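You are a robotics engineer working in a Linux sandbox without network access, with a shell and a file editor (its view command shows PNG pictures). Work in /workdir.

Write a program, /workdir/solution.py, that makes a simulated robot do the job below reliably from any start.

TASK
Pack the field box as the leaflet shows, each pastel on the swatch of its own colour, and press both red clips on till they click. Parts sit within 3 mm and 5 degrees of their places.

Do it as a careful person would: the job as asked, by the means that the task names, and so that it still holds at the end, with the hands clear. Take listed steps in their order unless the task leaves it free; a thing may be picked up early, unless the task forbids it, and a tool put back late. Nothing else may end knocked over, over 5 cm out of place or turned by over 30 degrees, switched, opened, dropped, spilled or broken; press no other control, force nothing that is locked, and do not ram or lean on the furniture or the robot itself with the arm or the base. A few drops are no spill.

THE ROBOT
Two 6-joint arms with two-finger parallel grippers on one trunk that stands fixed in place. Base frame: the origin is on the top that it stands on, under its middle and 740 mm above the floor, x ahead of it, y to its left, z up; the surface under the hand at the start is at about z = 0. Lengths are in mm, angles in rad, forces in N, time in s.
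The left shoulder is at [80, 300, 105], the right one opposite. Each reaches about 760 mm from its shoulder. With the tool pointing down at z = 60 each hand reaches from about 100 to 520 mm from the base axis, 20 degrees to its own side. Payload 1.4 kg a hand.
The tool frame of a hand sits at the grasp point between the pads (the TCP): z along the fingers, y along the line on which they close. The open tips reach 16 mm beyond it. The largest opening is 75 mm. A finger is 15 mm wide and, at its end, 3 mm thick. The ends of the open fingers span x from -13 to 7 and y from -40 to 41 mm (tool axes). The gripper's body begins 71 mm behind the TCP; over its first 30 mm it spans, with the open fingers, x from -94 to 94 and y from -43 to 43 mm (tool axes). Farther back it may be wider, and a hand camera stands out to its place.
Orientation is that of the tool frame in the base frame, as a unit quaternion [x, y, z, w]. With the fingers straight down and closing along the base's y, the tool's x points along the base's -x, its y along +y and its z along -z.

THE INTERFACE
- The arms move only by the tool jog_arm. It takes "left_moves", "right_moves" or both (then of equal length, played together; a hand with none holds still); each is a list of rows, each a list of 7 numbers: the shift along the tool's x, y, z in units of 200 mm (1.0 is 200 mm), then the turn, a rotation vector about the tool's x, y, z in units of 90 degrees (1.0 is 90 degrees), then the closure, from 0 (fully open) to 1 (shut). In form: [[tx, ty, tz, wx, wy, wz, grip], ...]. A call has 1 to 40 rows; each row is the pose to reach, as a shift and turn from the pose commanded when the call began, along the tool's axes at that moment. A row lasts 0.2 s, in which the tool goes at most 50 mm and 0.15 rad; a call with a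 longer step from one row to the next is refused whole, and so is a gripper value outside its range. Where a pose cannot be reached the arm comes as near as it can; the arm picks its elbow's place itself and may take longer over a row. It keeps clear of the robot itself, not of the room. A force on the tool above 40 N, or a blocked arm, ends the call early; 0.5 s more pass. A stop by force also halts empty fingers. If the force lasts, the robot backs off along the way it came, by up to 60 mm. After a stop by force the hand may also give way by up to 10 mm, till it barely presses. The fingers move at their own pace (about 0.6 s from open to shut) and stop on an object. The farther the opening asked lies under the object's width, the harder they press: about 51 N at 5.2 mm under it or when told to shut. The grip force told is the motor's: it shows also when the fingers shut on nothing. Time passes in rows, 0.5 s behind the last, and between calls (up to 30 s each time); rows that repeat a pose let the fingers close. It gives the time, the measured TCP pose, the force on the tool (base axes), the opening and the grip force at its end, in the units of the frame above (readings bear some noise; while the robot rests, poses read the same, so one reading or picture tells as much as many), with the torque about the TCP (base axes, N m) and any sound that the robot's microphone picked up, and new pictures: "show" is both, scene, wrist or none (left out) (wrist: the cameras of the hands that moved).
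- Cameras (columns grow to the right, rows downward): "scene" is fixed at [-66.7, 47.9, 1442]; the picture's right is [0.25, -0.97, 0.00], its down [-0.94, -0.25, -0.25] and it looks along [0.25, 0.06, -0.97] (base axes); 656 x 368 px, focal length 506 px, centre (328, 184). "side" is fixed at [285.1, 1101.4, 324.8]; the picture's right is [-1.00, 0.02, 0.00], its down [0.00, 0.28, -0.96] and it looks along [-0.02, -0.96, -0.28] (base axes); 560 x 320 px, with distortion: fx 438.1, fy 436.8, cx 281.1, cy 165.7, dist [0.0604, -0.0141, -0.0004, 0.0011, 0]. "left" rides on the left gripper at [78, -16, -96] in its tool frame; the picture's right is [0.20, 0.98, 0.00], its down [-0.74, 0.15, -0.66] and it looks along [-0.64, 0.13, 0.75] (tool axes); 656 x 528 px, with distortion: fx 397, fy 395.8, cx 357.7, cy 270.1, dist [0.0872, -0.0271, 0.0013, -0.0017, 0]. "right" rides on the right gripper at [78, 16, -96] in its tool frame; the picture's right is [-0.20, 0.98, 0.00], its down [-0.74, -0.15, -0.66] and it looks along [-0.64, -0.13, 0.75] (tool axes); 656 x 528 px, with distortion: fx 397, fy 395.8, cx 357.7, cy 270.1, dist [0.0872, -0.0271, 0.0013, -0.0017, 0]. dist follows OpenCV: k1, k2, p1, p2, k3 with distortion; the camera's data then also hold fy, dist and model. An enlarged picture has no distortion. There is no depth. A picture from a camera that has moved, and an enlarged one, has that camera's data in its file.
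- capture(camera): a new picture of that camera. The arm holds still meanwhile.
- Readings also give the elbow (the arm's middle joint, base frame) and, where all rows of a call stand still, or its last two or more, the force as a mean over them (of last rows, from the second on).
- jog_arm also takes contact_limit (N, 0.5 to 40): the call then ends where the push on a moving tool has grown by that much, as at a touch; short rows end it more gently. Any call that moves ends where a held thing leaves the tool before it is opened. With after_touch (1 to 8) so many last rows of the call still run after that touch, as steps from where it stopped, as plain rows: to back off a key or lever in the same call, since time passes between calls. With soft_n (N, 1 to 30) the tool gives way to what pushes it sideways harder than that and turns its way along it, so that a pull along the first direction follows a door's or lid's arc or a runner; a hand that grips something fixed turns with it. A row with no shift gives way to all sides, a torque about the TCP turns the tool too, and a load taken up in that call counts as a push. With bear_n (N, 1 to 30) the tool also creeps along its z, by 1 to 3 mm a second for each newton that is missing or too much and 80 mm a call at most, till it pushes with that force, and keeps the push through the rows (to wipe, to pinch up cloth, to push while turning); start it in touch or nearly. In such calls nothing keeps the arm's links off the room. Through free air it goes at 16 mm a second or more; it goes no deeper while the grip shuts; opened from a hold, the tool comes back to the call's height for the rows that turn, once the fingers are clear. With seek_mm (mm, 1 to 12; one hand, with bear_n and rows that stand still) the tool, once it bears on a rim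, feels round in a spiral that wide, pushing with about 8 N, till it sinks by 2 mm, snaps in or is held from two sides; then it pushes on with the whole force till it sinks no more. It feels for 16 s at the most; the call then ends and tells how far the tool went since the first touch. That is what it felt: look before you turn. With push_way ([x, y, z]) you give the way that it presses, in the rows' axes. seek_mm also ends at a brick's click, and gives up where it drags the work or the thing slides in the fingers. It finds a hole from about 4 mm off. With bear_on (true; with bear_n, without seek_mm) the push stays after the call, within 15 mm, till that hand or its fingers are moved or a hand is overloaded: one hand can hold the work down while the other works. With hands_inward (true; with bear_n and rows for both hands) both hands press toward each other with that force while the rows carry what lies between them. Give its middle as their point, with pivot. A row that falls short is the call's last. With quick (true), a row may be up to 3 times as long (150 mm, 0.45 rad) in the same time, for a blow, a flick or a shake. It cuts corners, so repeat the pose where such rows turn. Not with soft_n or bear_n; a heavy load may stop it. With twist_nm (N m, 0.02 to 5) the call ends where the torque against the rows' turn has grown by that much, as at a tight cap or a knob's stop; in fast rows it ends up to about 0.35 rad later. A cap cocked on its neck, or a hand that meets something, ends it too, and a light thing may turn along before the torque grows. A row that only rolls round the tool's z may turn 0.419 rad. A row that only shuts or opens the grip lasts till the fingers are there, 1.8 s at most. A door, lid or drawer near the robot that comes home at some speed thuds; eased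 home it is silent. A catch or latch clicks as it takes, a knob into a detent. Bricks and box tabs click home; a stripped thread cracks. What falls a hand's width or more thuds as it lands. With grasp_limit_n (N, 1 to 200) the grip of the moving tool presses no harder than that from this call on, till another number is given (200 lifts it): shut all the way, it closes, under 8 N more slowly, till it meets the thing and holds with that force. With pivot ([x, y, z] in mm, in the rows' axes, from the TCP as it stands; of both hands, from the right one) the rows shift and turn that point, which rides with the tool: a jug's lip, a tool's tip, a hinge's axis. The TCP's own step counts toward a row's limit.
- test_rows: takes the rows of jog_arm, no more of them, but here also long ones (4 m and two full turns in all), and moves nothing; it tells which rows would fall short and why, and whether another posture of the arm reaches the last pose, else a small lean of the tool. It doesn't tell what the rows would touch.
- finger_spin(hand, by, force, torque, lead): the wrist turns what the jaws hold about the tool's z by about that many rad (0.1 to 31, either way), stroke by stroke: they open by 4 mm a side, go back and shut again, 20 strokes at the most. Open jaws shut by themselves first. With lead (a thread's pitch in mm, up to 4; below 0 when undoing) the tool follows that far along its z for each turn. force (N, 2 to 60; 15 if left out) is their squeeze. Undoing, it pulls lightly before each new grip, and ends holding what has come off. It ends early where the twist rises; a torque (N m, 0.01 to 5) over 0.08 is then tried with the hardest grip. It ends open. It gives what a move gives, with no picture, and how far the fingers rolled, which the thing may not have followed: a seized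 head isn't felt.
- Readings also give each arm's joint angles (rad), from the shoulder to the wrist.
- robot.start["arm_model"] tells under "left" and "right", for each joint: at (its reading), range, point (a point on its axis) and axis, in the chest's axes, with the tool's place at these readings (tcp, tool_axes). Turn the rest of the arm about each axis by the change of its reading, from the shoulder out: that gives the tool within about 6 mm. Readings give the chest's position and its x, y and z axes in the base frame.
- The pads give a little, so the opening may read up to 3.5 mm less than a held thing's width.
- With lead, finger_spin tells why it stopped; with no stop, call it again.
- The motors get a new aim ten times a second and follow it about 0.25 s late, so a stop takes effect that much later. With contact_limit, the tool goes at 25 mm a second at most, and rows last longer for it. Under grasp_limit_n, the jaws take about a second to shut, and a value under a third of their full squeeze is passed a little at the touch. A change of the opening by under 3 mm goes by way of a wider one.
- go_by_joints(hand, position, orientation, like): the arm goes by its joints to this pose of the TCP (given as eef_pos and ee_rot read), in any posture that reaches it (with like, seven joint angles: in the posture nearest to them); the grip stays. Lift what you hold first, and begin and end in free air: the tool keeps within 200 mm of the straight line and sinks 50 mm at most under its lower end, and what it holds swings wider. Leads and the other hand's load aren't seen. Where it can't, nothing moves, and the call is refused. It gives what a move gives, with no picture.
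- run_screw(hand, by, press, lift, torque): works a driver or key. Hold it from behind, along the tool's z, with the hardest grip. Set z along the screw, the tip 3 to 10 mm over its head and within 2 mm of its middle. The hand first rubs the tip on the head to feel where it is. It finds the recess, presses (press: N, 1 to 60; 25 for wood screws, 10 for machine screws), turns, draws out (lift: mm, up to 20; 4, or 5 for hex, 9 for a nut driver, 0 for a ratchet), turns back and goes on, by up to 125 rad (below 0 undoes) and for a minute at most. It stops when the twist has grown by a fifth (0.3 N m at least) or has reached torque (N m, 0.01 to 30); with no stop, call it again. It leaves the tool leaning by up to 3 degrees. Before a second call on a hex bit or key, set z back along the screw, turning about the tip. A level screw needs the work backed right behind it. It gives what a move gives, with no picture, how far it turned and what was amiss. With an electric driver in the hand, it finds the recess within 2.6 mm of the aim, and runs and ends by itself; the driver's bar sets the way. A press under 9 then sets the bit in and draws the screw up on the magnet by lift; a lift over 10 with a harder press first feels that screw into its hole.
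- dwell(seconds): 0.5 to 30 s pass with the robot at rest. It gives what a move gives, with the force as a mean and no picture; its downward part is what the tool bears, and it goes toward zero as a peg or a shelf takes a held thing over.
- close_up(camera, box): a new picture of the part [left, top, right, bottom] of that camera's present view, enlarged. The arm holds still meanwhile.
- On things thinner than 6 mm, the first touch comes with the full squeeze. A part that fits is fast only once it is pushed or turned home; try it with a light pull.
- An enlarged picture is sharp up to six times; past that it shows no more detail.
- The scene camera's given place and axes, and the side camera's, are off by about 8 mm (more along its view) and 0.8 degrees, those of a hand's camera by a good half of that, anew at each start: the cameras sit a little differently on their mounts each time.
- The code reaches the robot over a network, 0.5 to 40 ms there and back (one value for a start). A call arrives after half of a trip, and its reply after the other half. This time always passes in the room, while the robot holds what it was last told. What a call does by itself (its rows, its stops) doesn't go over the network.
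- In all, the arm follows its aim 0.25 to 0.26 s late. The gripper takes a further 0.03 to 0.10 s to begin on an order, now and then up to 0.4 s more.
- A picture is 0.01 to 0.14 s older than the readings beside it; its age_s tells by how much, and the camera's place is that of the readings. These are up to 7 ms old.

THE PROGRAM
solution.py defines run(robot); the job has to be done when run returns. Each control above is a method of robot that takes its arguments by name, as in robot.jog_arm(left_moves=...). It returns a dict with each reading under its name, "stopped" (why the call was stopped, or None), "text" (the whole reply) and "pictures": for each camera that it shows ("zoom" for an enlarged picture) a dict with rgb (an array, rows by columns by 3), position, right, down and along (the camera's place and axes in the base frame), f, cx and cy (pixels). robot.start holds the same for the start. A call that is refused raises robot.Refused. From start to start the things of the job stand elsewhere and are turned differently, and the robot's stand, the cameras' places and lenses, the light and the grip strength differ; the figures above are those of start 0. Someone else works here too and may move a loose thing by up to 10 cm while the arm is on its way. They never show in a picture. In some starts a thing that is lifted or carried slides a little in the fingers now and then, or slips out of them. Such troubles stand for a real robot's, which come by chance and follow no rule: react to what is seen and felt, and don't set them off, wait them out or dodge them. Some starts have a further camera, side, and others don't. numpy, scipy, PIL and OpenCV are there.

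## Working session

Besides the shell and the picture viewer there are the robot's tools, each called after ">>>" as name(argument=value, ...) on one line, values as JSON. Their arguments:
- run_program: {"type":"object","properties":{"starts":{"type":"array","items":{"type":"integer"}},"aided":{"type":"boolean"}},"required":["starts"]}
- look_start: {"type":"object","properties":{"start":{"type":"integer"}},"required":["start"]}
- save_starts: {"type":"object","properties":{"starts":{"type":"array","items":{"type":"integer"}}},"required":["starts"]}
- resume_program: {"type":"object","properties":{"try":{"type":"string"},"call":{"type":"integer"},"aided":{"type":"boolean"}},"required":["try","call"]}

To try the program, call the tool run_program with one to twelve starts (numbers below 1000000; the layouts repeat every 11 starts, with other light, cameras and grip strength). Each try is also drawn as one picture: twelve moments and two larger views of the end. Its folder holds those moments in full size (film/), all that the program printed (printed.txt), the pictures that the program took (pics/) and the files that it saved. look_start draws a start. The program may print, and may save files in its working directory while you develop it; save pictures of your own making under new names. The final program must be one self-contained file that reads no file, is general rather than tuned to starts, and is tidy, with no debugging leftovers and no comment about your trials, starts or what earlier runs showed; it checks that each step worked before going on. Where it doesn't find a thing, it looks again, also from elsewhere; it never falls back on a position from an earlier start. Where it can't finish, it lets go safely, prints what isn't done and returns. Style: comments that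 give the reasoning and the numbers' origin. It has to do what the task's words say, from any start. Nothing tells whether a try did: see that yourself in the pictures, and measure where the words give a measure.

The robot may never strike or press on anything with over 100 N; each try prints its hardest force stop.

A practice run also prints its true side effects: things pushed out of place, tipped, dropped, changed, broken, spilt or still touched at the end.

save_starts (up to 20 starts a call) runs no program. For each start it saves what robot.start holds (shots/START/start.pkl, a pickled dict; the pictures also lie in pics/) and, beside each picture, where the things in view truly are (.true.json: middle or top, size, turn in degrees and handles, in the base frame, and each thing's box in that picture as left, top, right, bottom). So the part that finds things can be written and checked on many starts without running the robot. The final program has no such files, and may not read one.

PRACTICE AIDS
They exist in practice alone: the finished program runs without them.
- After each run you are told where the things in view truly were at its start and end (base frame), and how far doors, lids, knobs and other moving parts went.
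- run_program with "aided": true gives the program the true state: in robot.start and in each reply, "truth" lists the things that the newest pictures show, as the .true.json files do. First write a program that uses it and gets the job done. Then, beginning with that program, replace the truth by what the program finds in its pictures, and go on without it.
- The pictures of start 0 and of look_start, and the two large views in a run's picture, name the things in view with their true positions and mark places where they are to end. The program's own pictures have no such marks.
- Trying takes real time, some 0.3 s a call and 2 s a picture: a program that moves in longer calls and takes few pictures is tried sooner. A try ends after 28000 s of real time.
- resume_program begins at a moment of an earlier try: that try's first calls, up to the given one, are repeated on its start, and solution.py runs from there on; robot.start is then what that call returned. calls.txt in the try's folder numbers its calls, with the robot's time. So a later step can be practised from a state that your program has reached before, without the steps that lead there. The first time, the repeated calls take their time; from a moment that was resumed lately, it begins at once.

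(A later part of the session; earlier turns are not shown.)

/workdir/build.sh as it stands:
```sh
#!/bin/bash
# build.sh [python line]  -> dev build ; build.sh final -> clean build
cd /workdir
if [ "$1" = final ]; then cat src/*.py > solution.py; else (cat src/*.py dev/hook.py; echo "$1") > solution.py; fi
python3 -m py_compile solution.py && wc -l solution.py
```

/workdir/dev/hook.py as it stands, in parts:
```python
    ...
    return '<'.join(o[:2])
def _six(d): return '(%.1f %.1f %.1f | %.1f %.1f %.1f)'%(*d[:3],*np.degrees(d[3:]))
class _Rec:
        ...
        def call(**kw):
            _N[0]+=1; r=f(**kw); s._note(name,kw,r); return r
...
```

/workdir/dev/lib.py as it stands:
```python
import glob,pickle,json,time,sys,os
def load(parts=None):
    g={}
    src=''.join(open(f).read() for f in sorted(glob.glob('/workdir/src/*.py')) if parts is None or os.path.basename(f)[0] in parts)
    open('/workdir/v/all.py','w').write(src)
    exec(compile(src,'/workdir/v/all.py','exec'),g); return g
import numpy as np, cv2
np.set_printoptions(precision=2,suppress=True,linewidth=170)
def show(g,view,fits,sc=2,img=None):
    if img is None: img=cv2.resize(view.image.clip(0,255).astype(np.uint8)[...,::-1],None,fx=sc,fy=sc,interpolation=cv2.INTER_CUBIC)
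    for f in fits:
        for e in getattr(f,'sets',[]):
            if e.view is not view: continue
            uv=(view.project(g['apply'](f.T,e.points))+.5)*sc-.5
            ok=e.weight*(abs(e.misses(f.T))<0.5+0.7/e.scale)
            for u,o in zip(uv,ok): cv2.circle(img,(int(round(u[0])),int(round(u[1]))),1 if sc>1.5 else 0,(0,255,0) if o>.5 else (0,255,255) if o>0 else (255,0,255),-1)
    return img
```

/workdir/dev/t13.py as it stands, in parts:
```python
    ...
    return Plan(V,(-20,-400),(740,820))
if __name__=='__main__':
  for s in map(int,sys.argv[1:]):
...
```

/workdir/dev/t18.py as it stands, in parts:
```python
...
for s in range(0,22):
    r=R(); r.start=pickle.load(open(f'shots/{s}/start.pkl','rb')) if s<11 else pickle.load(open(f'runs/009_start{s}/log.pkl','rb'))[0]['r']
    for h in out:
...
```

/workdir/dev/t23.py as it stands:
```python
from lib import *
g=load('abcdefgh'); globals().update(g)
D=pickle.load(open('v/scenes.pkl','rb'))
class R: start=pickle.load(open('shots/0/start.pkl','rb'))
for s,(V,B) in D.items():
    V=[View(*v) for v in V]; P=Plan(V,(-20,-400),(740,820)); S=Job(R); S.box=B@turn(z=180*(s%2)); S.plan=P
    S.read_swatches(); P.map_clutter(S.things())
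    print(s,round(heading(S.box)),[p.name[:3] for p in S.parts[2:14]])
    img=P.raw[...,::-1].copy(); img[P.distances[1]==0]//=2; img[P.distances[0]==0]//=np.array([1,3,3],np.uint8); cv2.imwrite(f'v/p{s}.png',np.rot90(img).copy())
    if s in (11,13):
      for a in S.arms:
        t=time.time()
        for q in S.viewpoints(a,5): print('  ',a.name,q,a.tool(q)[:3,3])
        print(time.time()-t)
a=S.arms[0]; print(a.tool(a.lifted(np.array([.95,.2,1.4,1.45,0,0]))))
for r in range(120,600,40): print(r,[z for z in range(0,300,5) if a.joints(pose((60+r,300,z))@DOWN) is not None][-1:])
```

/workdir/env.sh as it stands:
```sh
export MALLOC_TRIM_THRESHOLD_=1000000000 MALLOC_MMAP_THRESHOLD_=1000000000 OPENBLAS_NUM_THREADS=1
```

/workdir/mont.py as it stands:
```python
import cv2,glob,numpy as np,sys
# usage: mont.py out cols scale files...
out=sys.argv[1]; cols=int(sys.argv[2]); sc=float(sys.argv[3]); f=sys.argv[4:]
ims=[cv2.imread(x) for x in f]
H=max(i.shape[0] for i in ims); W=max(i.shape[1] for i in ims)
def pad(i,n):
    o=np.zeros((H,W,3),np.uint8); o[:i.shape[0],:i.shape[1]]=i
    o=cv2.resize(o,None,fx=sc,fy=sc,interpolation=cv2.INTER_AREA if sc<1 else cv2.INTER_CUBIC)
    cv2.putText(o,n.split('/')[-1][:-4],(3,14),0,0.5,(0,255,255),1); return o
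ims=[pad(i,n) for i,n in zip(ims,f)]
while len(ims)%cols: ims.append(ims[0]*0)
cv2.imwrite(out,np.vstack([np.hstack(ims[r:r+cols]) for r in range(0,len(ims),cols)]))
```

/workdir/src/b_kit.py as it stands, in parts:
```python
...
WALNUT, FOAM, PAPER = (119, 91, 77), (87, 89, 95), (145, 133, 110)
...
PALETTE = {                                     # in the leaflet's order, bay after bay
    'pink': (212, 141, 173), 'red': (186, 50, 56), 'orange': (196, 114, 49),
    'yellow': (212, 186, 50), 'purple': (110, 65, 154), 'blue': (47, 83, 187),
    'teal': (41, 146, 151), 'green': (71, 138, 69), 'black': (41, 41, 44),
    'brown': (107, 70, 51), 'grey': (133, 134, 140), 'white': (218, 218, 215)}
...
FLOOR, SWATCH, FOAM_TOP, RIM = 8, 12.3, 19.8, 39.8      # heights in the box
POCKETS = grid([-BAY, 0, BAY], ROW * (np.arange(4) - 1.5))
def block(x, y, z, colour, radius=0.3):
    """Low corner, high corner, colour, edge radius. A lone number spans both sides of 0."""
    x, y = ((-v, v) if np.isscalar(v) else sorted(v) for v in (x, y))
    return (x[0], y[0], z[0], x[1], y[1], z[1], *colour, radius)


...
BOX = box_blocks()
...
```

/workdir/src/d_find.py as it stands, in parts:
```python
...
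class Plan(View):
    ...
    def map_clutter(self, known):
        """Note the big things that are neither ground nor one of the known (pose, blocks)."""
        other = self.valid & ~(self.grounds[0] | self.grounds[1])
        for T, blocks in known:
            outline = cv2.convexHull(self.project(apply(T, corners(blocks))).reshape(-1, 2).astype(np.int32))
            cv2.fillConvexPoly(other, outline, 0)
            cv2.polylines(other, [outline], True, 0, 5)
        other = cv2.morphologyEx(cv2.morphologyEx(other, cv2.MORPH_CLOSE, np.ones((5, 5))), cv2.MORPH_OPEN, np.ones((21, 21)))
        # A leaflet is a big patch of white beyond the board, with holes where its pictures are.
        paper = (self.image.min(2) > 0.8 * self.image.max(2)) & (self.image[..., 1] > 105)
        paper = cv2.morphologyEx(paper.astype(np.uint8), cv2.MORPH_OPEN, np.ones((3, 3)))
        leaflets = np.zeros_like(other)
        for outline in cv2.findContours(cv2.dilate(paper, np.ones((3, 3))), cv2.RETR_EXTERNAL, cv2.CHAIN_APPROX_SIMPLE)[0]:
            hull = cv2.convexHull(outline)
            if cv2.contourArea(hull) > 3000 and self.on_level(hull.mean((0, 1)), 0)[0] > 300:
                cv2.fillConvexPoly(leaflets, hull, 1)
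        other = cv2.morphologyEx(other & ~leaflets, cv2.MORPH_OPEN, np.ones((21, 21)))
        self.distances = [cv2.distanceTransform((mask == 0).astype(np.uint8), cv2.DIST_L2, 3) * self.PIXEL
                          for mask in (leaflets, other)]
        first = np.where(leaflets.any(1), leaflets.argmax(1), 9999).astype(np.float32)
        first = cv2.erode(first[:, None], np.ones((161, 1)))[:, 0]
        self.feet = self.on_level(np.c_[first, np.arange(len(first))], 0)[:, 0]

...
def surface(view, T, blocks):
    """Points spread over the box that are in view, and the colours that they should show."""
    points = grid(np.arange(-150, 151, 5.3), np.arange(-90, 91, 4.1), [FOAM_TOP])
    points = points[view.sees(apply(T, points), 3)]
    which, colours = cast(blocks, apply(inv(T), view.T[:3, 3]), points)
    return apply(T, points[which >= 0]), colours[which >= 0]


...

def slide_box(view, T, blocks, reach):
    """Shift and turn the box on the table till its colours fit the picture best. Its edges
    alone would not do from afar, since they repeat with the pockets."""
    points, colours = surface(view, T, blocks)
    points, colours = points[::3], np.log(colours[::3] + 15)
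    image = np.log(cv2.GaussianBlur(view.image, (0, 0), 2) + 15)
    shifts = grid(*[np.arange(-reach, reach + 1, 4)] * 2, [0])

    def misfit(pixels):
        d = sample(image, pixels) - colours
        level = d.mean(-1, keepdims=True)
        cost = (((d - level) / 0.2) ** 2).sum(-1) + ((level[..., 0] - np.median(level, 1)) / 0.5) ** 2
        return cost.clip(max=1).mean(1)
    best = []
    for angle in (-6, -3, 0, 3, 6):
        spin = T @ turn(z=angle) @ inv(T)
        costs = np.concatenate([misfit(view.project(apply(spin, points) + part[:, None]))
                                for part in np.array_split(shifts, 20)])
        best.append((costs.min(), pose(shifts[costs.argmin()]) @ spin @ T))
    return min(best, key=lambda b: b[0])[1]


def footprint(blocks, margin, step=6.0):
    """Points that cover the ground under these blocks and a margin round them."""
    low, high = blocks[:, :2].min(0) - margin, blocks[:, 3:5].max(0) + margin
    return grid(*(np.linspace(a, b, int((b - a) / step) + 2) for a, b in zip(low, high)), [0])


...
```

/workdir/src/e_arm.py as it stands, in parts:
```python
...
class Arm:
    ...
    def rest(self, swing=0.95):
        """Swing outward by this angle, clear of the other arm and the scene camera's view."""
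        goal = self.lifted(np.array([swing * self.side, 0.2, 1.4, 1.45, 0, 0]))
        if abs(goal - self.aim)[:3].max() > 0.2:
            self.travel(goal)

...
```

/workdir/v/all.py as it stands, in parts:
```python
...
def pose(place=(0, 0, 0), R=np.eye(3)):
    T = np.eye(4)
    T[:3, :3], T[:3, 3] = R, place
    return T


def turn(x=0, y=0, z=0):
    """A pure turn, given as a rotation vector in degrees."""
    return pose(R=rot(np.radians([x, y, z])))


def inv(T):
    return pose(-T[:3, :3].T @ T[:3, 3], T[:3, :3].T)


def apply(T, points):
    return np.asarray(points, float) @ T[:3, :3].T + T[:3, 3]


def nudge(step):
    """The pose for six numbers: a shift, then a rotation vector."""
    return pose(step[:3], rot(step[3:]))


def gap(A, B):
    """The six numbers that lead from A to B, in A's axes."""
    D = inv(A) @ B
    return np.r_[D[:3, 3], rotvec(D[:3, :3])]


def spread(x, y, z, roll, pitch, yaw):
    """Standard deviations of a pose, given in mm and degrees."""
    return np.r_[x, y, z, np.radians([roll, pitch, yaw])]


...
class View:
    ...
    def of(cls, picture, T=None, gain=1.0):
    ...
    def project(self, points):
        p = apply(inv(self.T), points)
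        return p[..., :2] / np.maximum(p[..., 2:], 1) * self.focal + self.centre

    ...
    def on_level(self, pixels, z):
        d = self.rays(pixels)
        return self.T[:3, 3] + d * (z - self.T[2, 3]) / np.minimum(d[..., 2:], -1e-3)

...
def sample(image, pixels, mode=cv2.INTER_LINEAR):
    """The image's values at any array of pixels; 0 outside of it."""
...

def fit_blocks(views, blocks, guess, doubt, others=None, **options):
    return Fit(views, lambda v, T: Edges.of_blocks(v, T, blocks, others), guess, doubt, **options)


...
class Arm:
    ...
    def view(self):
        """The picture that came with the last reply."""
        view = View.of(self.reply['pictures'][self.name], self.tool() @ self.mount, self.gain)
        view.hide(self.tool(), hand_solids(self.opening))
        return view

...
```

View /workdir/v/m.png

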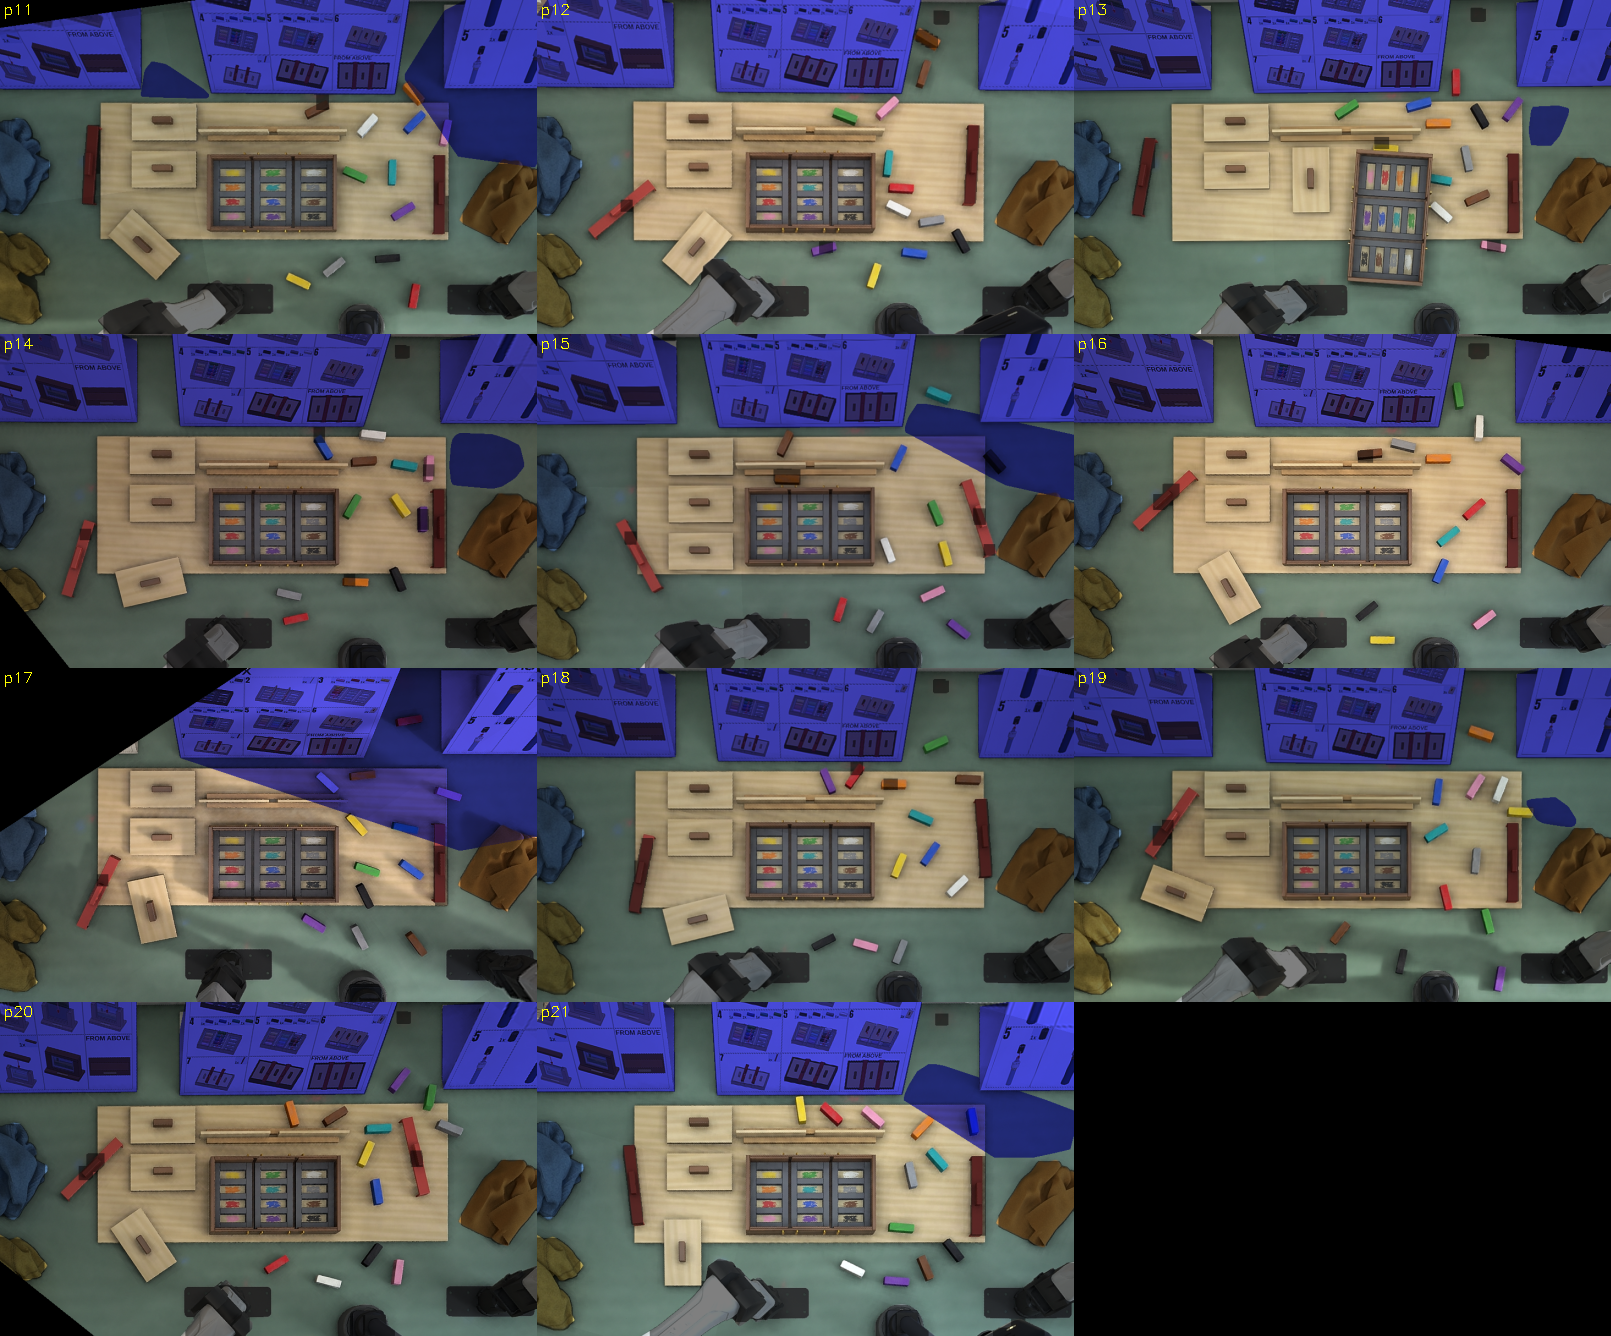

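```bash
cd /workdir && python3 - <<'E'
p='src/d_find.py'; s=open(p).read()
a=s.index("        other = cv2.morphologyEx(cv2.morphologyEx(other"); b=s.index("        self.distances = [")
s=s[:a]+'''        # A leaflet is a big patch of white beyond the board, with holes where its pictures are.
        paper = other & (self.image.min(2) > np.maximum(0.82 * self.image.max(2), 112))
        paper = cv2.dilate(cv2.morphologyEx(paper, cv2.MORPH_OPEN, np.ones((3, 3))), np.ones((3, 3)))
        leaflets = np.zeros_like(other)
        for hull in map(cv2.convexHull, cv2.findContours(paper, cv2.RETR_EXTERNAL, cv2.CHAIN_APPROX_SIMPLE)[0]):
            if cv2.contourArea(hull) > 5000 and self.on_level(hull.mean((0, 1)), 0)[0] > 300:
                cv2.fillConvexPoly(leaflets, hull, 1)
        other = cv2.morphologyEx(other & ~leaflets, cv2.MORPH_CLOSE, np.ones((5, 5)))
        other = cv2.morphologyEx(other, cv2.MORPH_OPEN, np.ones((29, 29)))      # stains are smaller
'''+s[b:]
open(p,'w').write(s)
p='src/e_arm.py'; s=open(p).read()
s=s.replace("[swing * self.side, 0.2, 1.4, 1.45, 0, 0]","[swing * self.side, -0.1, 1.75, 1.45, 0, 0]")
open(p,'w').write(s)
E
. ./env.sh; python3 dev/t23.py >/dev/null;  python3 mont.py v/m.png 3 0.45 v/p1[1-9].png v/p2[01].png; ./build.sh "LIMIT=4"
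```

```text
1443 solution.py
```

View /workdir/v/m.png

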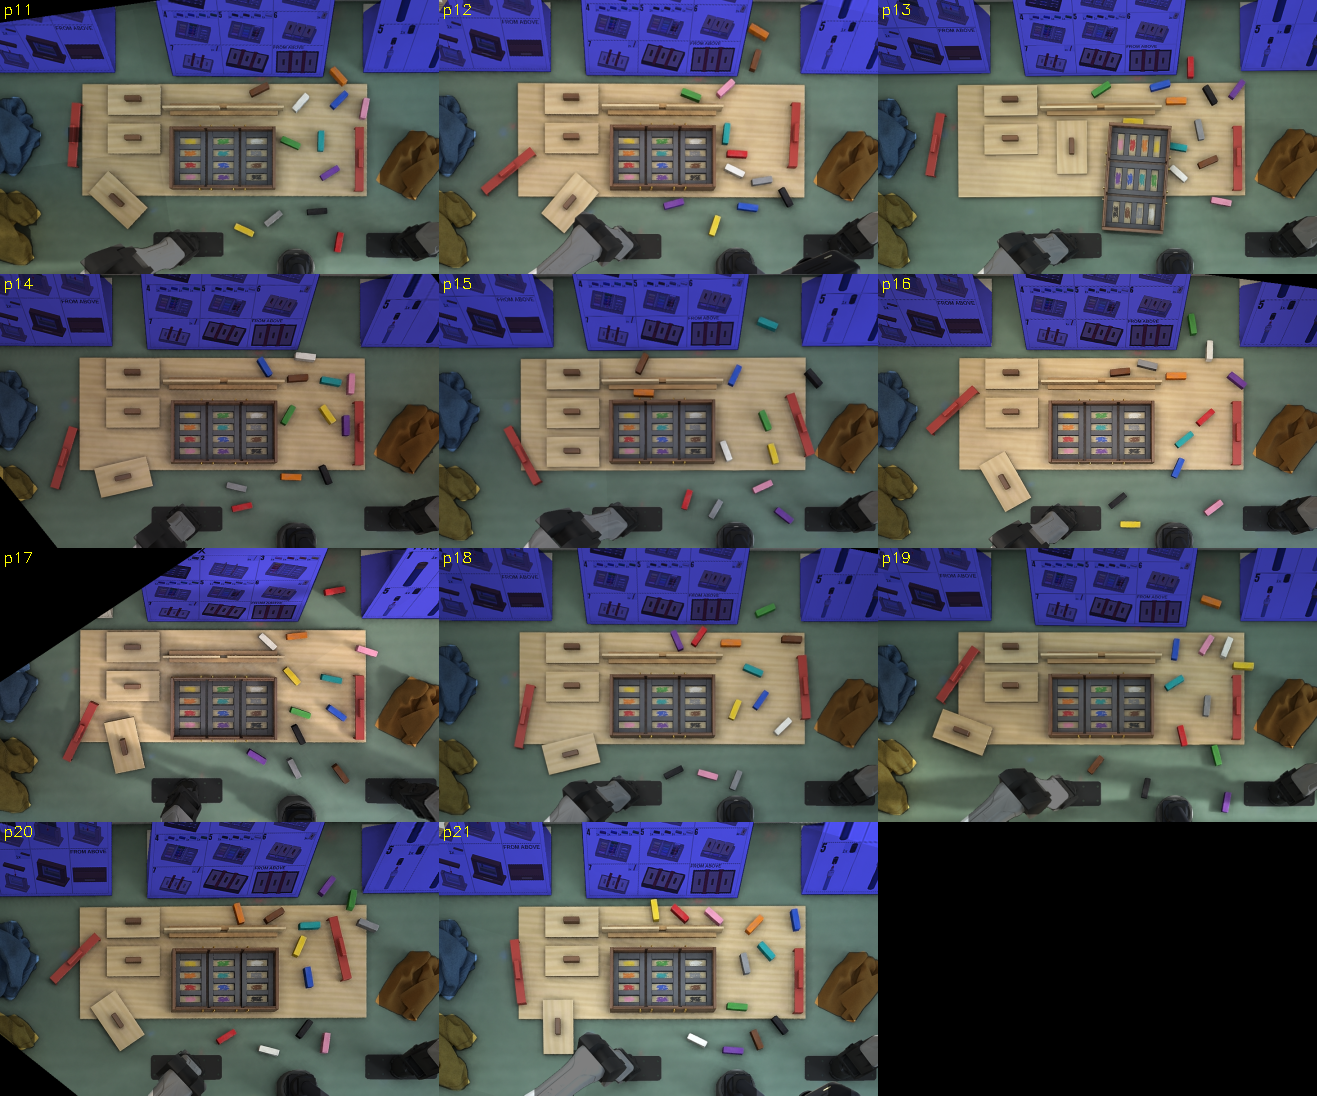

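>>> run_program(starts=[0])

```text
start 0: the program ran to its end; ended at 90 s after 26 calls; force stops 0; side effects: none; picture: runs/010_start0/film.png
truly, at the start (base frame, mm): field box middle [297.0, 200.0, 28.0], turned -90.0 degrees; chunky pastel middle [101.0, 142.0, 9.0], turned -115.0 degrees; chunky pastel middle [529.0, -118.0, 13.0], turned -141.0 degrees; chunky pastel middle [68.0, -122.0, 9.0], turned -10.0 degrees; chunky pastel middle [438.0, -190.0, 17.0], turned 169.0 degrees; chunky pastel middle [343.0, 14.0, 17.0], turned 66.0 degrees; chunky pastel middle [348.0, -70.0, 17.0], turned 179.0 degrees; chunky pastel middle [462.0, -120.0, 17.0], turned -45.0 degrees; chunky pastel middle [260.0, -95.0, 17.0], turned 122.0 degrees; chunky pastel middle [454.0, -13.0, 17.0], turned -41.0 degrees; chunky pastel middle [133.0, 61.0, 9.0], turned 129.0 degrees; chunky pastel middle [491.0, 101.0, 17.0], turned -64.0 degrees; chunky pastel middle [153.0, -61.0, 9.0], turned -86.0 degrees; foam-lined cover middle [183.0, 495.0, 21.0], turned -44.0 degrees; foam-lined cover middle [355.0, 450.0, 22.0], turned 0.0 degrees; foam-lined cover middle [463.0, 450.0, 22.0], turned 0.0 degrees
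truly, at the end (base frame, mm): field box middle [297.0, 200.0, 28.0], turned -90.0 degrees; chunky pastel middle [101.0, 142.0, 9.0], turned -115.0 degrees; chunky pastel middle [529.0, -118.0, 13.0], turned -141.0 degrees; chunky pastel middle [68.0, -122.0, 9.0], turned -10.0 degrees; chunky pastel middle [438.0, -190.0, 17.0], turned 169.0 degrees; chunky pastel middle [343.0, 14.0, 17.0], turned 66.0 degrees; chunky pastel middle [348.0, -70.0, 17.0], turned 179.0 degrees; chunky pastel middle [462.0, -120.0, 17.0], turned -45.0 degrees; chunky pastel middle [260.0, -95.0, 17.0], turned 122.0 degrees; chunky pastel middle [454.0, -13.0, 17.0], turned -41.0 degrees; chunky pastel middle [133.0, 61.0, 9.0], turned 129.0 degrees; chunky pastel middle [491.0, 101.0, 17.0], turned -64.0 degrees; chunky pastel middle [153.0, -61.0, 9.0], turned -86.0 degrees; foam-lined cover middle [183.0, 495.0, 21.0], turned -44.0 degrees; foam-lined cover middle [355.0, 450.0, 22.0], turned 0.0 degrees; foam-lined cover middle [463.0, 450.0, 22.0], turned 0.0 degrees
Traceback (most recent call last):
  File "solution.py", line 1439, in run
    try: _run(_Rec(robot))
         ~~~~^^^^^^^^^^^^^
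  File "solution.py", line 1371, in run
    Job(robot).work()
    ~~~~~~~~~~~~~~~^^
  File "solution.py", line 1362, in work
    self.calibrate()
    ~~~~~~~~~~~~~~^^
  File "solution.py", line 1226, in calibrate
    raise Setback(f'the {arm.name} hand does not see the box or its own fingers')
<run_path>.Setback: the right hand does not see the box or its own fingers

calls 26 real 136 cpu 32
```

```bash
cd /workdir && cat runs/010_start0/trace.txt | head -60; head -8 runs/010_start0/calls.txt | cut -c1-200; ls runs/010_start0/pics | grep png | tr '\n' ' '
cat > dev/rf.py <<'E'
"""replay fits: rf.py RUN out.png call[,call..] [scale]"""
from lib import *
def loadrun(run):
    d=glob.glob(f'/workdir/runs/{run}*')[0] if not os.path.isdir(run) else run
    return d,pickle.load(open(d+'/log.pkl','rb'))
def pic(d,meta):
    p=dict(meta); p['rgb']=cv2.imread(f"{d}/pics/{meta['_file']}.png")[...,::-1].copy(); return p
def mkview(g,d,a):
    v=g['View'].of(pic(d,a['meta']),a['T'],a['gain']); v.solids=list(a['solids']); return v
def six(d): return '(%.1f %.1f %.1f | %.1f %.1f %.1f)'%(*d[:3],*np.degrees(d[3:]))
def refit(g,d,a,**o):
    v=mkview(g,d,a); return v,g['fit_blocks']([v],a['blocks'],a['guess'],a['doubt'],a['others'],**{**a['o'],**o})
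def tile(ims,cols):
    h=max(i.shape[0] for i in ims); w=max(i.shape[1] for i in ims)
    out=np.zeros((h*((len(ims)-1)//cols+1),w*min(cols,len(ims)),3),np.uint8)
    for k,i in enumerate(ims): out[k//cols*h:k//cols*h+i.shape[0],k%cols*w:k%cols*w+i.shape[1]]=i
    return out
if __name__=='__main__':
    g=load('abcde'); d,L=loadrun(sys.argv[1]); sc=float(sys.argv[3]) if len(sys.argv)>3 else 1; ims=[]
    for n in map(int,sys.argv[2].split(',')):
        img=None
        for l in L:
            if l[0]=='fit' and l[1]==n:
                v,f=refit(g,d,l[3]); print(n,l[2],'%.2f was %.2f'%(f.support,l[3]['support']),six(g['gap'](l[3]['guess'],f.T)))
                img=show(g,v,[f],sc,img)
        if img is None: img=cv2.resize(cv2.imread([f for f in glob.glob(f'{d}/pics/{n:03d}_*.png')][0]),None,fx=sc,fy=sc)
        img=img[:int(430*sc)].copy(); cv2.putText(img,str(n),(5,20),0,.7,(255,255,255),2); ims.append(img)
    cv2.imwrite('/workdir/v/r.png',tile(ims,max(1,int(2000/ims[0].shape[1]))))
E
```

```text
[4] l rest<survey n29 at [-79. 458. 164.] err (0.0 2.5 -2.0 | 0.2 -0.1 -0.3) F [-1.  1.  1.] w75.0 t9 
[5] r rest<survey n14 at [ 181. -471.  166.] err (-0.2 -1.1 0.3 | -0.1 0.1 0.2) F [-1.  0. -0.] w75.0 t12 
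[11] survey box [316.9 186.5  15.6] -90.8 missing ['divider 1', 'divider 2', 'pink pastel', 'red pastel', 'orange pastel', 'yellow pastel', 'purple pastel', 'blue pastel', 'teal pastel', 'green pastel', 'black pastel', 'brown pastel', 'grey pastel', 'white pastel', 'cover 1', 'cover 2', 'cover 3', 'clip 1', 'clip 2']
[13] l calibrate<work n36 at [236. 187. 149.] err (-0.6 0.2 -0.5 | -0.0 0.3 -0.2) F [0. 0. 1.] w75.0 t36 
[13]   fit calibrate<work sup 0.85 n1702 d (0.9 0.9 -0.7 | 1.9 0.3 1.3) sd (0.0 0.1 0.1 | 0.1 0.0 0.0) t0.4
[13] offsets [-1.6  0.8 -0.6  0.2 -1.6 -1.6] [-0. -0. -0. -0. -0.  0.] box [295.9 192.3  13.8] [  0.2  -1.1 -90. ]
[14] l calibrate<work n16 at [238. 256. 116.] err (0.1 -0.7 0.0 | 0.4 0.2 0.4) F [ 0. -1.  0.] w75.0 t41 
[14]   fit calibrate<work sup 0.83 n1478 d (-1.2 1.7 -0.5 | -0.7 0.8 0.3) sd (0.1 0.1 0.1 | 0.1 0.0 0.0) t0.4
[14] offsets [-0.8 -0.1 -0.2  1.1 -2.  -3. ] [-0. -0.  0.  0.  0.  0.] box [294.4 199.3  13.2] [  0.2  -0.2 -90.5]
[15] l calibrate<work n9 at [237. 338. 151.] err (0.7 -1.4 -1.1 | 0.1 -0.2 -0.4) F [-0. -1. -0.] w75.0 t46 
[15]   fit calibrate<work sup 0.81 n1919 d (3.6 4.0 -5.2 | -0.9 0.7 -0.3) sd (0.1 0.1 0.1 | 0.1 0.0 0.0) t0.7
[15] offsets [-0.6 -0.5 -0.1  1.8 -3.  -2.9] [-0.  0.  0.  0.  0.  0.] box [288.5 197.6  12.2] [ -0.8   0.  -90.5]
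[16] l calibrate<work n14 at [303. 102. 156.] err (-1.9 -0.9 1.2 | -0.4 -0.2 -0.3) F [-1.  0.  0.] w75.0 t51 
[16]   fit calibrate<work sup 0.90 n984 d (-0.3 -0.5 2.2 | 0.0 0.2 0.0) sd (0.1 0.1 0.2 | 0.2 0.1 0.1) t0.2
[16] offsets [-0.1 -0.1 -0.3  1.6 -2.9 -3.6] [ 0.  0.  0. -0. -0.  0.] box [289.3 199.6  12.5] [ -0.6   0.1 -90.7]
[17] l calibrate<work n10 at [147. 111. 153.] err (-0.8 0.0 0.3 | 0.1 0.1 0.1) F [-0. -1.  0.] w75.0 t54 
[17]   fit calibrate<work sup 0.81 n1386 d (0.4 0.5 1.1 | -0.0 -0.3 -0.2) sd (0.0 0.1 0.1 | 0.1 0.1 0.0) t0.3
[17] offsets [-0.1 -0.  -0.3  1.6 -3.  -3.6] [-0.  0.  0.  0.  0. -0.] box [289.3 199.2  12.3] [ -0.7   0.1 -90.7]
[19] l rest<calibrate n25 at [185. 461. 168.] err (1.9 -0.2 -0.5 | -0.1 0.2 0.1) F [0. 0. 0.] w75.0 t63 
[21] r calibrate<work n25 at [210.  37. 149.] err (0.7 -1.7 -1.2 | -0.2 -0.1 -0.3) F [0. 0. 1.] w75.0 t70 
[21]   fit calibrate<work sup 0.27 n1557 d (-1.9 -4.3 -1.7 | -0.6 0.7 2.4) sd (0.3 0.2 0.2 | 0.1 0.1 0.1) t0.5
[21]   fit calibrate<work sup 0.28 n1549 d (-0.7 0.3 -0.7 | -0.1 0.2 0.1) sd (0.3 0.2 0.2 | 0.1 0.1 0.1) t0.5
[23] r calibrate<work n15 at [207. 117. 150.] err (-2.7 -1.8 -0.2 | 0.0 -0.2 -0.1) F [-1. -2. -1.] w75.0 t77 
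[23]   fit calibrate<work sup 0.30 n1914 d (-7.1 -4.6 0.2 | 1.1 2.1 -0.1) sd (0.2 0.1 0.2 | 0.1 0.1 0.0) t0.6
[23]   fit calibrate<work sup 0.31 n1922 d (-4.7 1.1 -5.6 | -0.4 1.6 0.5) sd (0.2 0.1 0.2 | 0.1 0.1 0.0) t0.5
[25] r calibrate<work n15 at [209. -41. 114.] err (0.2 -0.6 -0.9 | -0.0 -0.1 -0.2) F [0. 0. 0.] w75.0 t85 
[25]   fit calibrate<work sup 0.34 n982 d (0.8 -2.1 -0.3 | -1.5 -0.5 1.0) sd (0.7 0.1 0.2 | 0.1 0.1 0.1) t0.4
[25]   fit calibrate<work sup 0.31 n1006 d (4.8 -0.4 0.9 | -0.7 -0.4 -0.0) sd (0.8 0.1 0.2 | 0.1 0.1 0.0) t0.4
[26] r calibrate<work n14 at [370. 121. 119.] err (0.3 1.8 3.6 | 0.5 -0.3 0.0) F [-0.  0. -0.] w75.0 t90 
[26]   fit calibrate<work sup 0.52 n1387 d (7.0 4.0 3.1 | 4.7 0.7 1.1) sd (0.3 0.1 0.2 | 0.1 0.0 0.0) t0.5
[26]   fit calibrate<work sup 0.86 n1453 d (13.8 0.8 1.3 | 0.4 1.6 -0.6) sd (0.1 0.1 0.1 | 0.1 0.0 0.0) t0.5
[26] offsets [ 1.1 -0.1 -0.4  1.7 -3.  -3.8] [-1.8 -0.5  1.6  3.3  1.9 -1.4] box [291.6 199.5  11.3] [ -0.4  -0.2 -89.7]
[26] SETBACK the right hand does not see the box or its own fingers
[26] Traceback (most recent call last):
  File "solution.py", line 1439, in run
    try: _run(_Rec(robot))
         ~~~~^^^^^^^^^^^^^
  File "solution.py", line 1371, in run
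    Job(robot).work()
    ~~~~~~~~~~~~~~~^^
  File "solution.py", line 1362, in work
    self.calibrate()
    ~~~~~~~~~~~~~~^^
  File "solution.py", line 1226, in calibrate
    raise Setback(f'the {arm.name} hand does not see the box or its own fingers')
<run_path>.Setback: the right hand does not see the box or its own fingers

1 1.0 s go_by_joints
2 1.7 s go_by_joints
3 6.8 s jog_arm
4 8.7 s jog_arm
5 12.0 s jog_arm
6 12.1 s capture
7 20.0 s capture
8 20.0 s close_up
000_left.png 000_right.png 000_scene.png 000_side.png 008_scene.png 009_scene.png 010_zoom.png 011_zoom.png 012_zoom.png 013_zoom.png 016_left.png 017_left.png 019_left.png 020_left.png 022_left.png 028_right.png 031_right.png 034_right.png 035_right.png 
```

```bash
cd /workdir && . ./env.sh && python3 - <<'E'
p='dev/rf.py'; s=open(p).read()
s=s.replace("""    return d,pickle.load(open(d+'/log.pkl','rb'))
""","""    L=pickle.load(open(d+'/log.pkl','rb')); names=[p['_file'] for l in L if l[0]=='call' for k,p in sorted(l[4].get('pictures',{}).items())]
    files=sorted(glob.glob(d+'/pics/*.png'),key=lambda f:(int(os.path.basename(f).split('_')[0]),f))
    if len(names)!=len(files): print('pics mismatch',len(names),len(files))
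    FILES[d]=dict(zip(names,files)); return d,L
FILES={}
""")
s=s.replace("""cv2.imread(f"{d}/pics/{meta['_file']}.png")""","""cv2.imread(FILES[d][meta['_file']])""")
s=s.replace("""[f for f in glob.glob(f'{d}/pics/{n:03d}_*.png')][0]""","""[f for k,f in FILES[d].items() if k.startswith(f'{n:03d}_')][0]""")
open(p,'w').write(s)
E
python3 dev/rf.py 010_start0 13,15,21,23,25,26
```

```text
13 calibrate<work 0.85 was 0.85 (0.9 0.9 -0.7 | 1.9 0.3 1.3)
15 calibrate<work 0.81 was 0.81 (3.6 4.0 -5.2 | -0.9 0.7 -0.3)
21 calibrate<work 0.27 was 0.27 (-1.9 -4.3 -1.7 | -0.6 0.7 2.4)
21 calibrate<work 0.28 was 0.28 (-0.7 0.3 -0.7 | -0.1 0.2 0.1)
23 calibrate<work 0.30 was 0.30 (-7.1 -4.6 0.2 | 1.1 2.1 -0.1)
23 calibrate<work 0.31 was 0.31 (-4.7 1.1 -5.6 | -0.4 1.6 0.5)
25 calibrate<work 0.34 was 0.34 (0.8 -2.1 -0.3 | -1.5 -0.5 1.0)
25 calibrate<work 0.31 was 0.31 (4.8 -0.4 0.9 | -0.7 -0.4 -0.0)
26 calibrate<work 0.52 was 0.52 (7.0 4.0 3.1 | 4.7 0.7 1.1)
26 calibrate<work 0.86 was 0.86 (13.8 0.8 1.3 | 0.4 1.6 -0.6)
```

View /workdir/v/r.png

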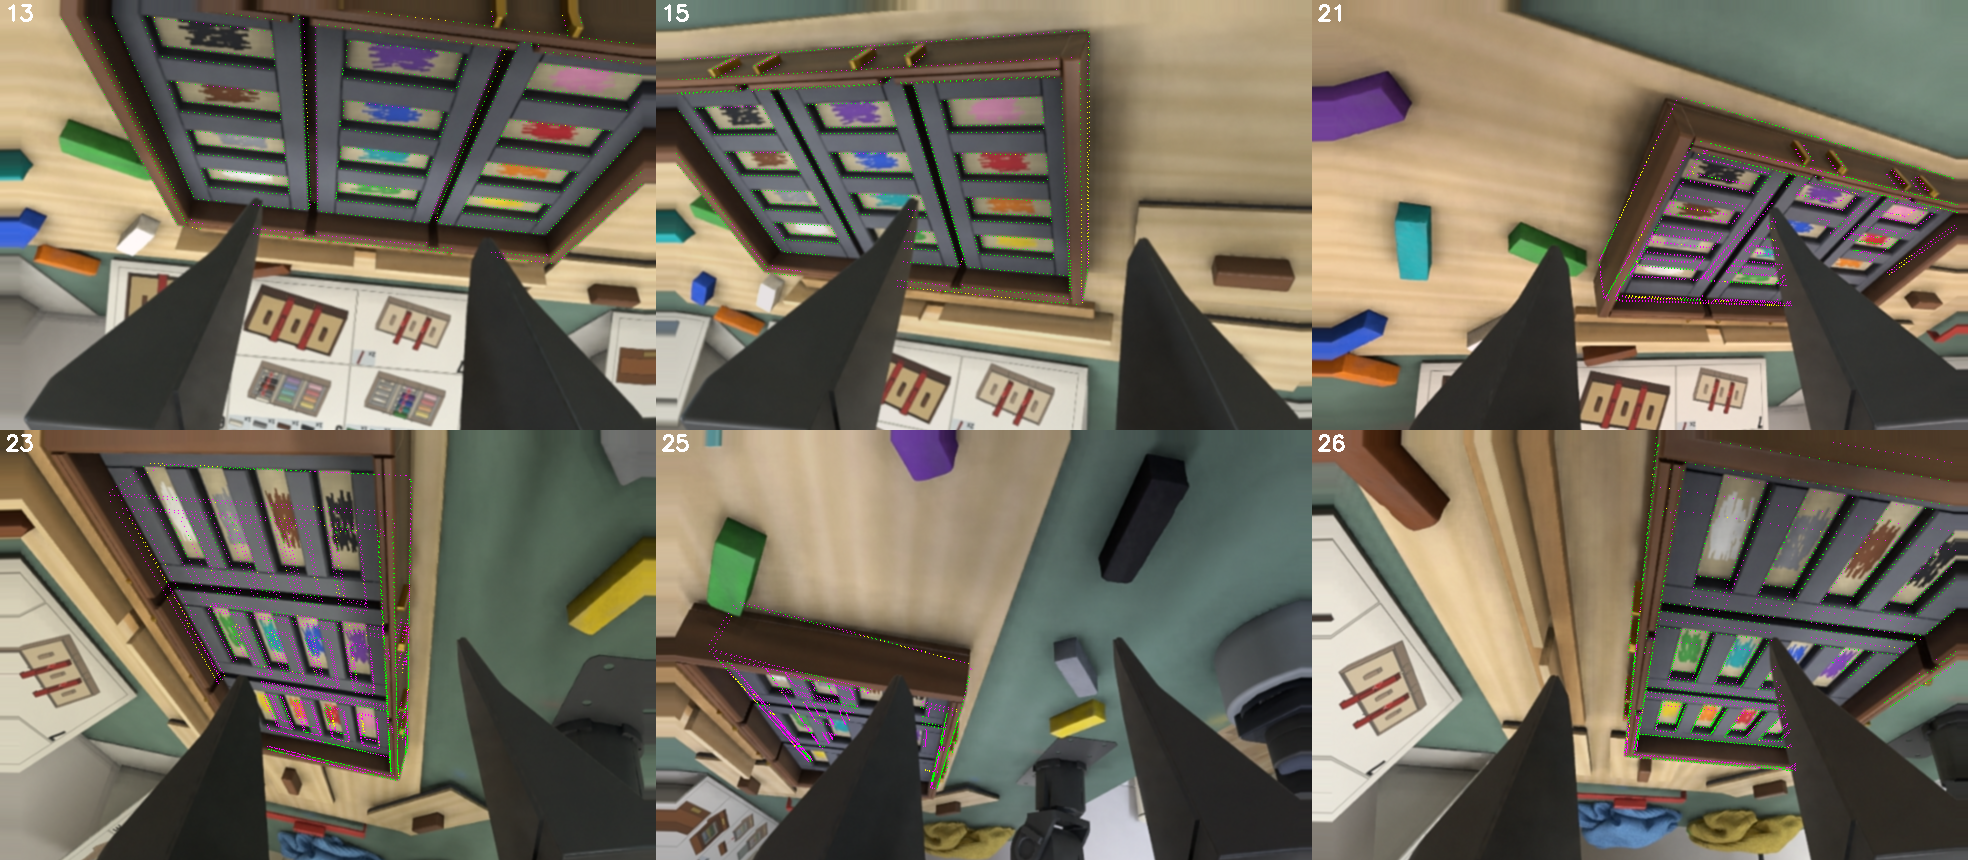

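```bash
cd /workdir && . ./env.sh && python3 - <<'E'
p='src/d_find.py'; s=open(p).read()
a=s.index("def slide_box("); b=s.index("def footprint(")
s=s[:a]+'''def match_box(view, T, blocks, doubt):
    """The pose near T at which the box's colours fit the picture best. Its edges alone would not
    do from afar, since they repeat with the pockets. Random poses are tried, the best kept and
    varied, each time by less; a variation is sized by how far it moves the picture."""
    points, colours = surface(view, T, blocks)
    if len(points) < 50:
        return T
    random = np.random.default_rng(0)
    pick = random.permutation(len(points))[:350]
    points, colours = apply(inv(T), points[pick]), np.log(colours[pick] + 15).astype(np.float32)
    rates = np.array([view.project(apply(T @ nudge(step / 100), points)) - view.project(apply(T, points))
                      for step in np.diag(doubt)]).reshape(6, -1) * 100
    best = np.zeros((1, 6))
    for pixels, count in ((1000, 5000), (16, 2000), (11, 1500), (7, 1000), (4, 600), (2, 400)):
        shape = np.linalg.inv(rates @ rates.T / len(points) / (pixels / 2) ** 2 + np.eye(6))
        steps = np.resize(best, (count, 6)) + random.multivariate_normal(np.zeros(6), shape, count)
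        moves = steps * doubt
        placed = points @ Rotation.from_rotvec(moves[:, 3:]).as_matrix().transpose(0, 2, 1) + moves[:, None, :3]
        image = np.log(cv2.GaussianBlur(view.image, (0, 0), min(pixels / 4, 4)) + 15)
        d = sample(image, view.project(apply(T, placed))) - colours
        level = d.mean(-1)
        costs = (((d - level[..., None]) / 0.2) ** 2).sum(-1) + ((level - np.median(level, 1)[:, None]) / 0.5) ** 2
        costs = costs.clip(max=1).mean(1) + 0.001 * (steps ** 2).sum(1)
        best = steps[np.argsort(costs)[:count // 50]]
    return T @ nudge(best[0] * doubt)


'''+s[b:]
open(p,'w').write(s)
E
cat > dev/t24.py <<'E'
from rf import *
g=load('abcde'); globals().update(g)
d,L=loadrun('010_start0'); rng=np.random.default_rng(1)
blocks=np.vstack([BOX]+[np.array([block((x-17,x+17),(y-6,y+6),(FLOOR,SWATCH+.05),0.8*np.array(c)+.2*np.array(PAPER),0)]) for (x,y),c in zip(POCKETS,PALETTE.values())])
seen=set()
for l in L:
    if l[0]!='fit' or l[1] in seen: continue
    seen.add(l[1]); a=dict(l[3]); v=mkview(g,d,a); a['gain']=1.0; v1=mkview(g,d,a)
    B=pose((291,199,11))@turn(z=-90); t=time.time()
    T=match_box(v1,B,blocks,spread(25,25,15,3,3,3)); t=time.time()-t
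    f=fit_blocks([v],BOX,T,spread(2,2,5,2,2,1),reach=5); print(l[1],'%.2f'%f.support,six(gap(B,f.T)),six(gap(T,f.T)),'t%.1f'%t,end=' ')
    for k in range(5):
        G=f.T@nudge(rng.normal(size=6)*spread(22,22,13,3,3,3))
        T=match_box(v1,G,blocks,spread(25,25,15,3,3,3)); h=fit_blocks([v],BOX,T,spread(2,2,5,2,2,1),reach=5); print('%.2f'%h.support,end=' ')
    print()
E
python3 dev/t24.py
```

```text
13 0.85 (-6.6 10.9 4.0 | 2.1 -0.2 3.5) (0.6 -1.0 1.2 | -0.7 1.4 0.9) t13.1 0.85 0.85 0.85 0.85 0.85 
14 0.83 (1.5 10.7 2.3 | 0.2 0.2 0.3) (-2.2 -0.5 1.2 | -0.5 0.5 0.2) t1.0 0.84 0.83 0.83 0.83 0.84 
15 0.81 (-4.6 -0.6 -3.0 | -0.6 0.7 -0.8) (0.8 1.1 -1.2 | 0.6 -0.7 -0.2) t0.9 0.81 0.81 0.81 0.81 0.81 
16 0.90 (1.1 -7.0 3.4 | -0.6 -0.4 -0.5) (-1.2 1.4 -3.6 | 1.2 0.5 0.4) t0.8 0.90 0.90 0.90 0.90 0.90 
17 0.81 (-0.2 -1.2 2.6 | -0.4 -0.6 -0.9) (-2.0 4.9 -3.0 | 1.0 0.1 -0.5) t0.8 0.81 0.81 0.81 0.81 0.82 
21 0.82 (-25.4 11.0 16.2 | 3.7 2.5 2.8) (0.9 -0.6 1.4 | -1.1 0.8 0.7) t0.8 0.82 0.82 0.82 0.82 0.83 
23 0.88 (-32.7 7.6 19.0 | 3.1 2.8 2.3) (3.4 -1.7 2.9 | -0.1 0.1 0.3) t0.7 0.88 0.88 0.88 0.88 0.88 
25 0.74 (-32.8 -1.1 22.9 | 4.3 2.5 2.8) (5.7 -0.2 1.4 | -0.4 0.0 0.2) t0.9 0.75 0.76 0.75 0.75 0.74 
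26 0.86 (-23.5 8.1 5.8 | 4.6 2.0 2.8) (-6.4 -1.3 -2.9 | -0.3 0.1 -0.1) t0.8 0.86 0.86 0.86 0.86 0.86 
```

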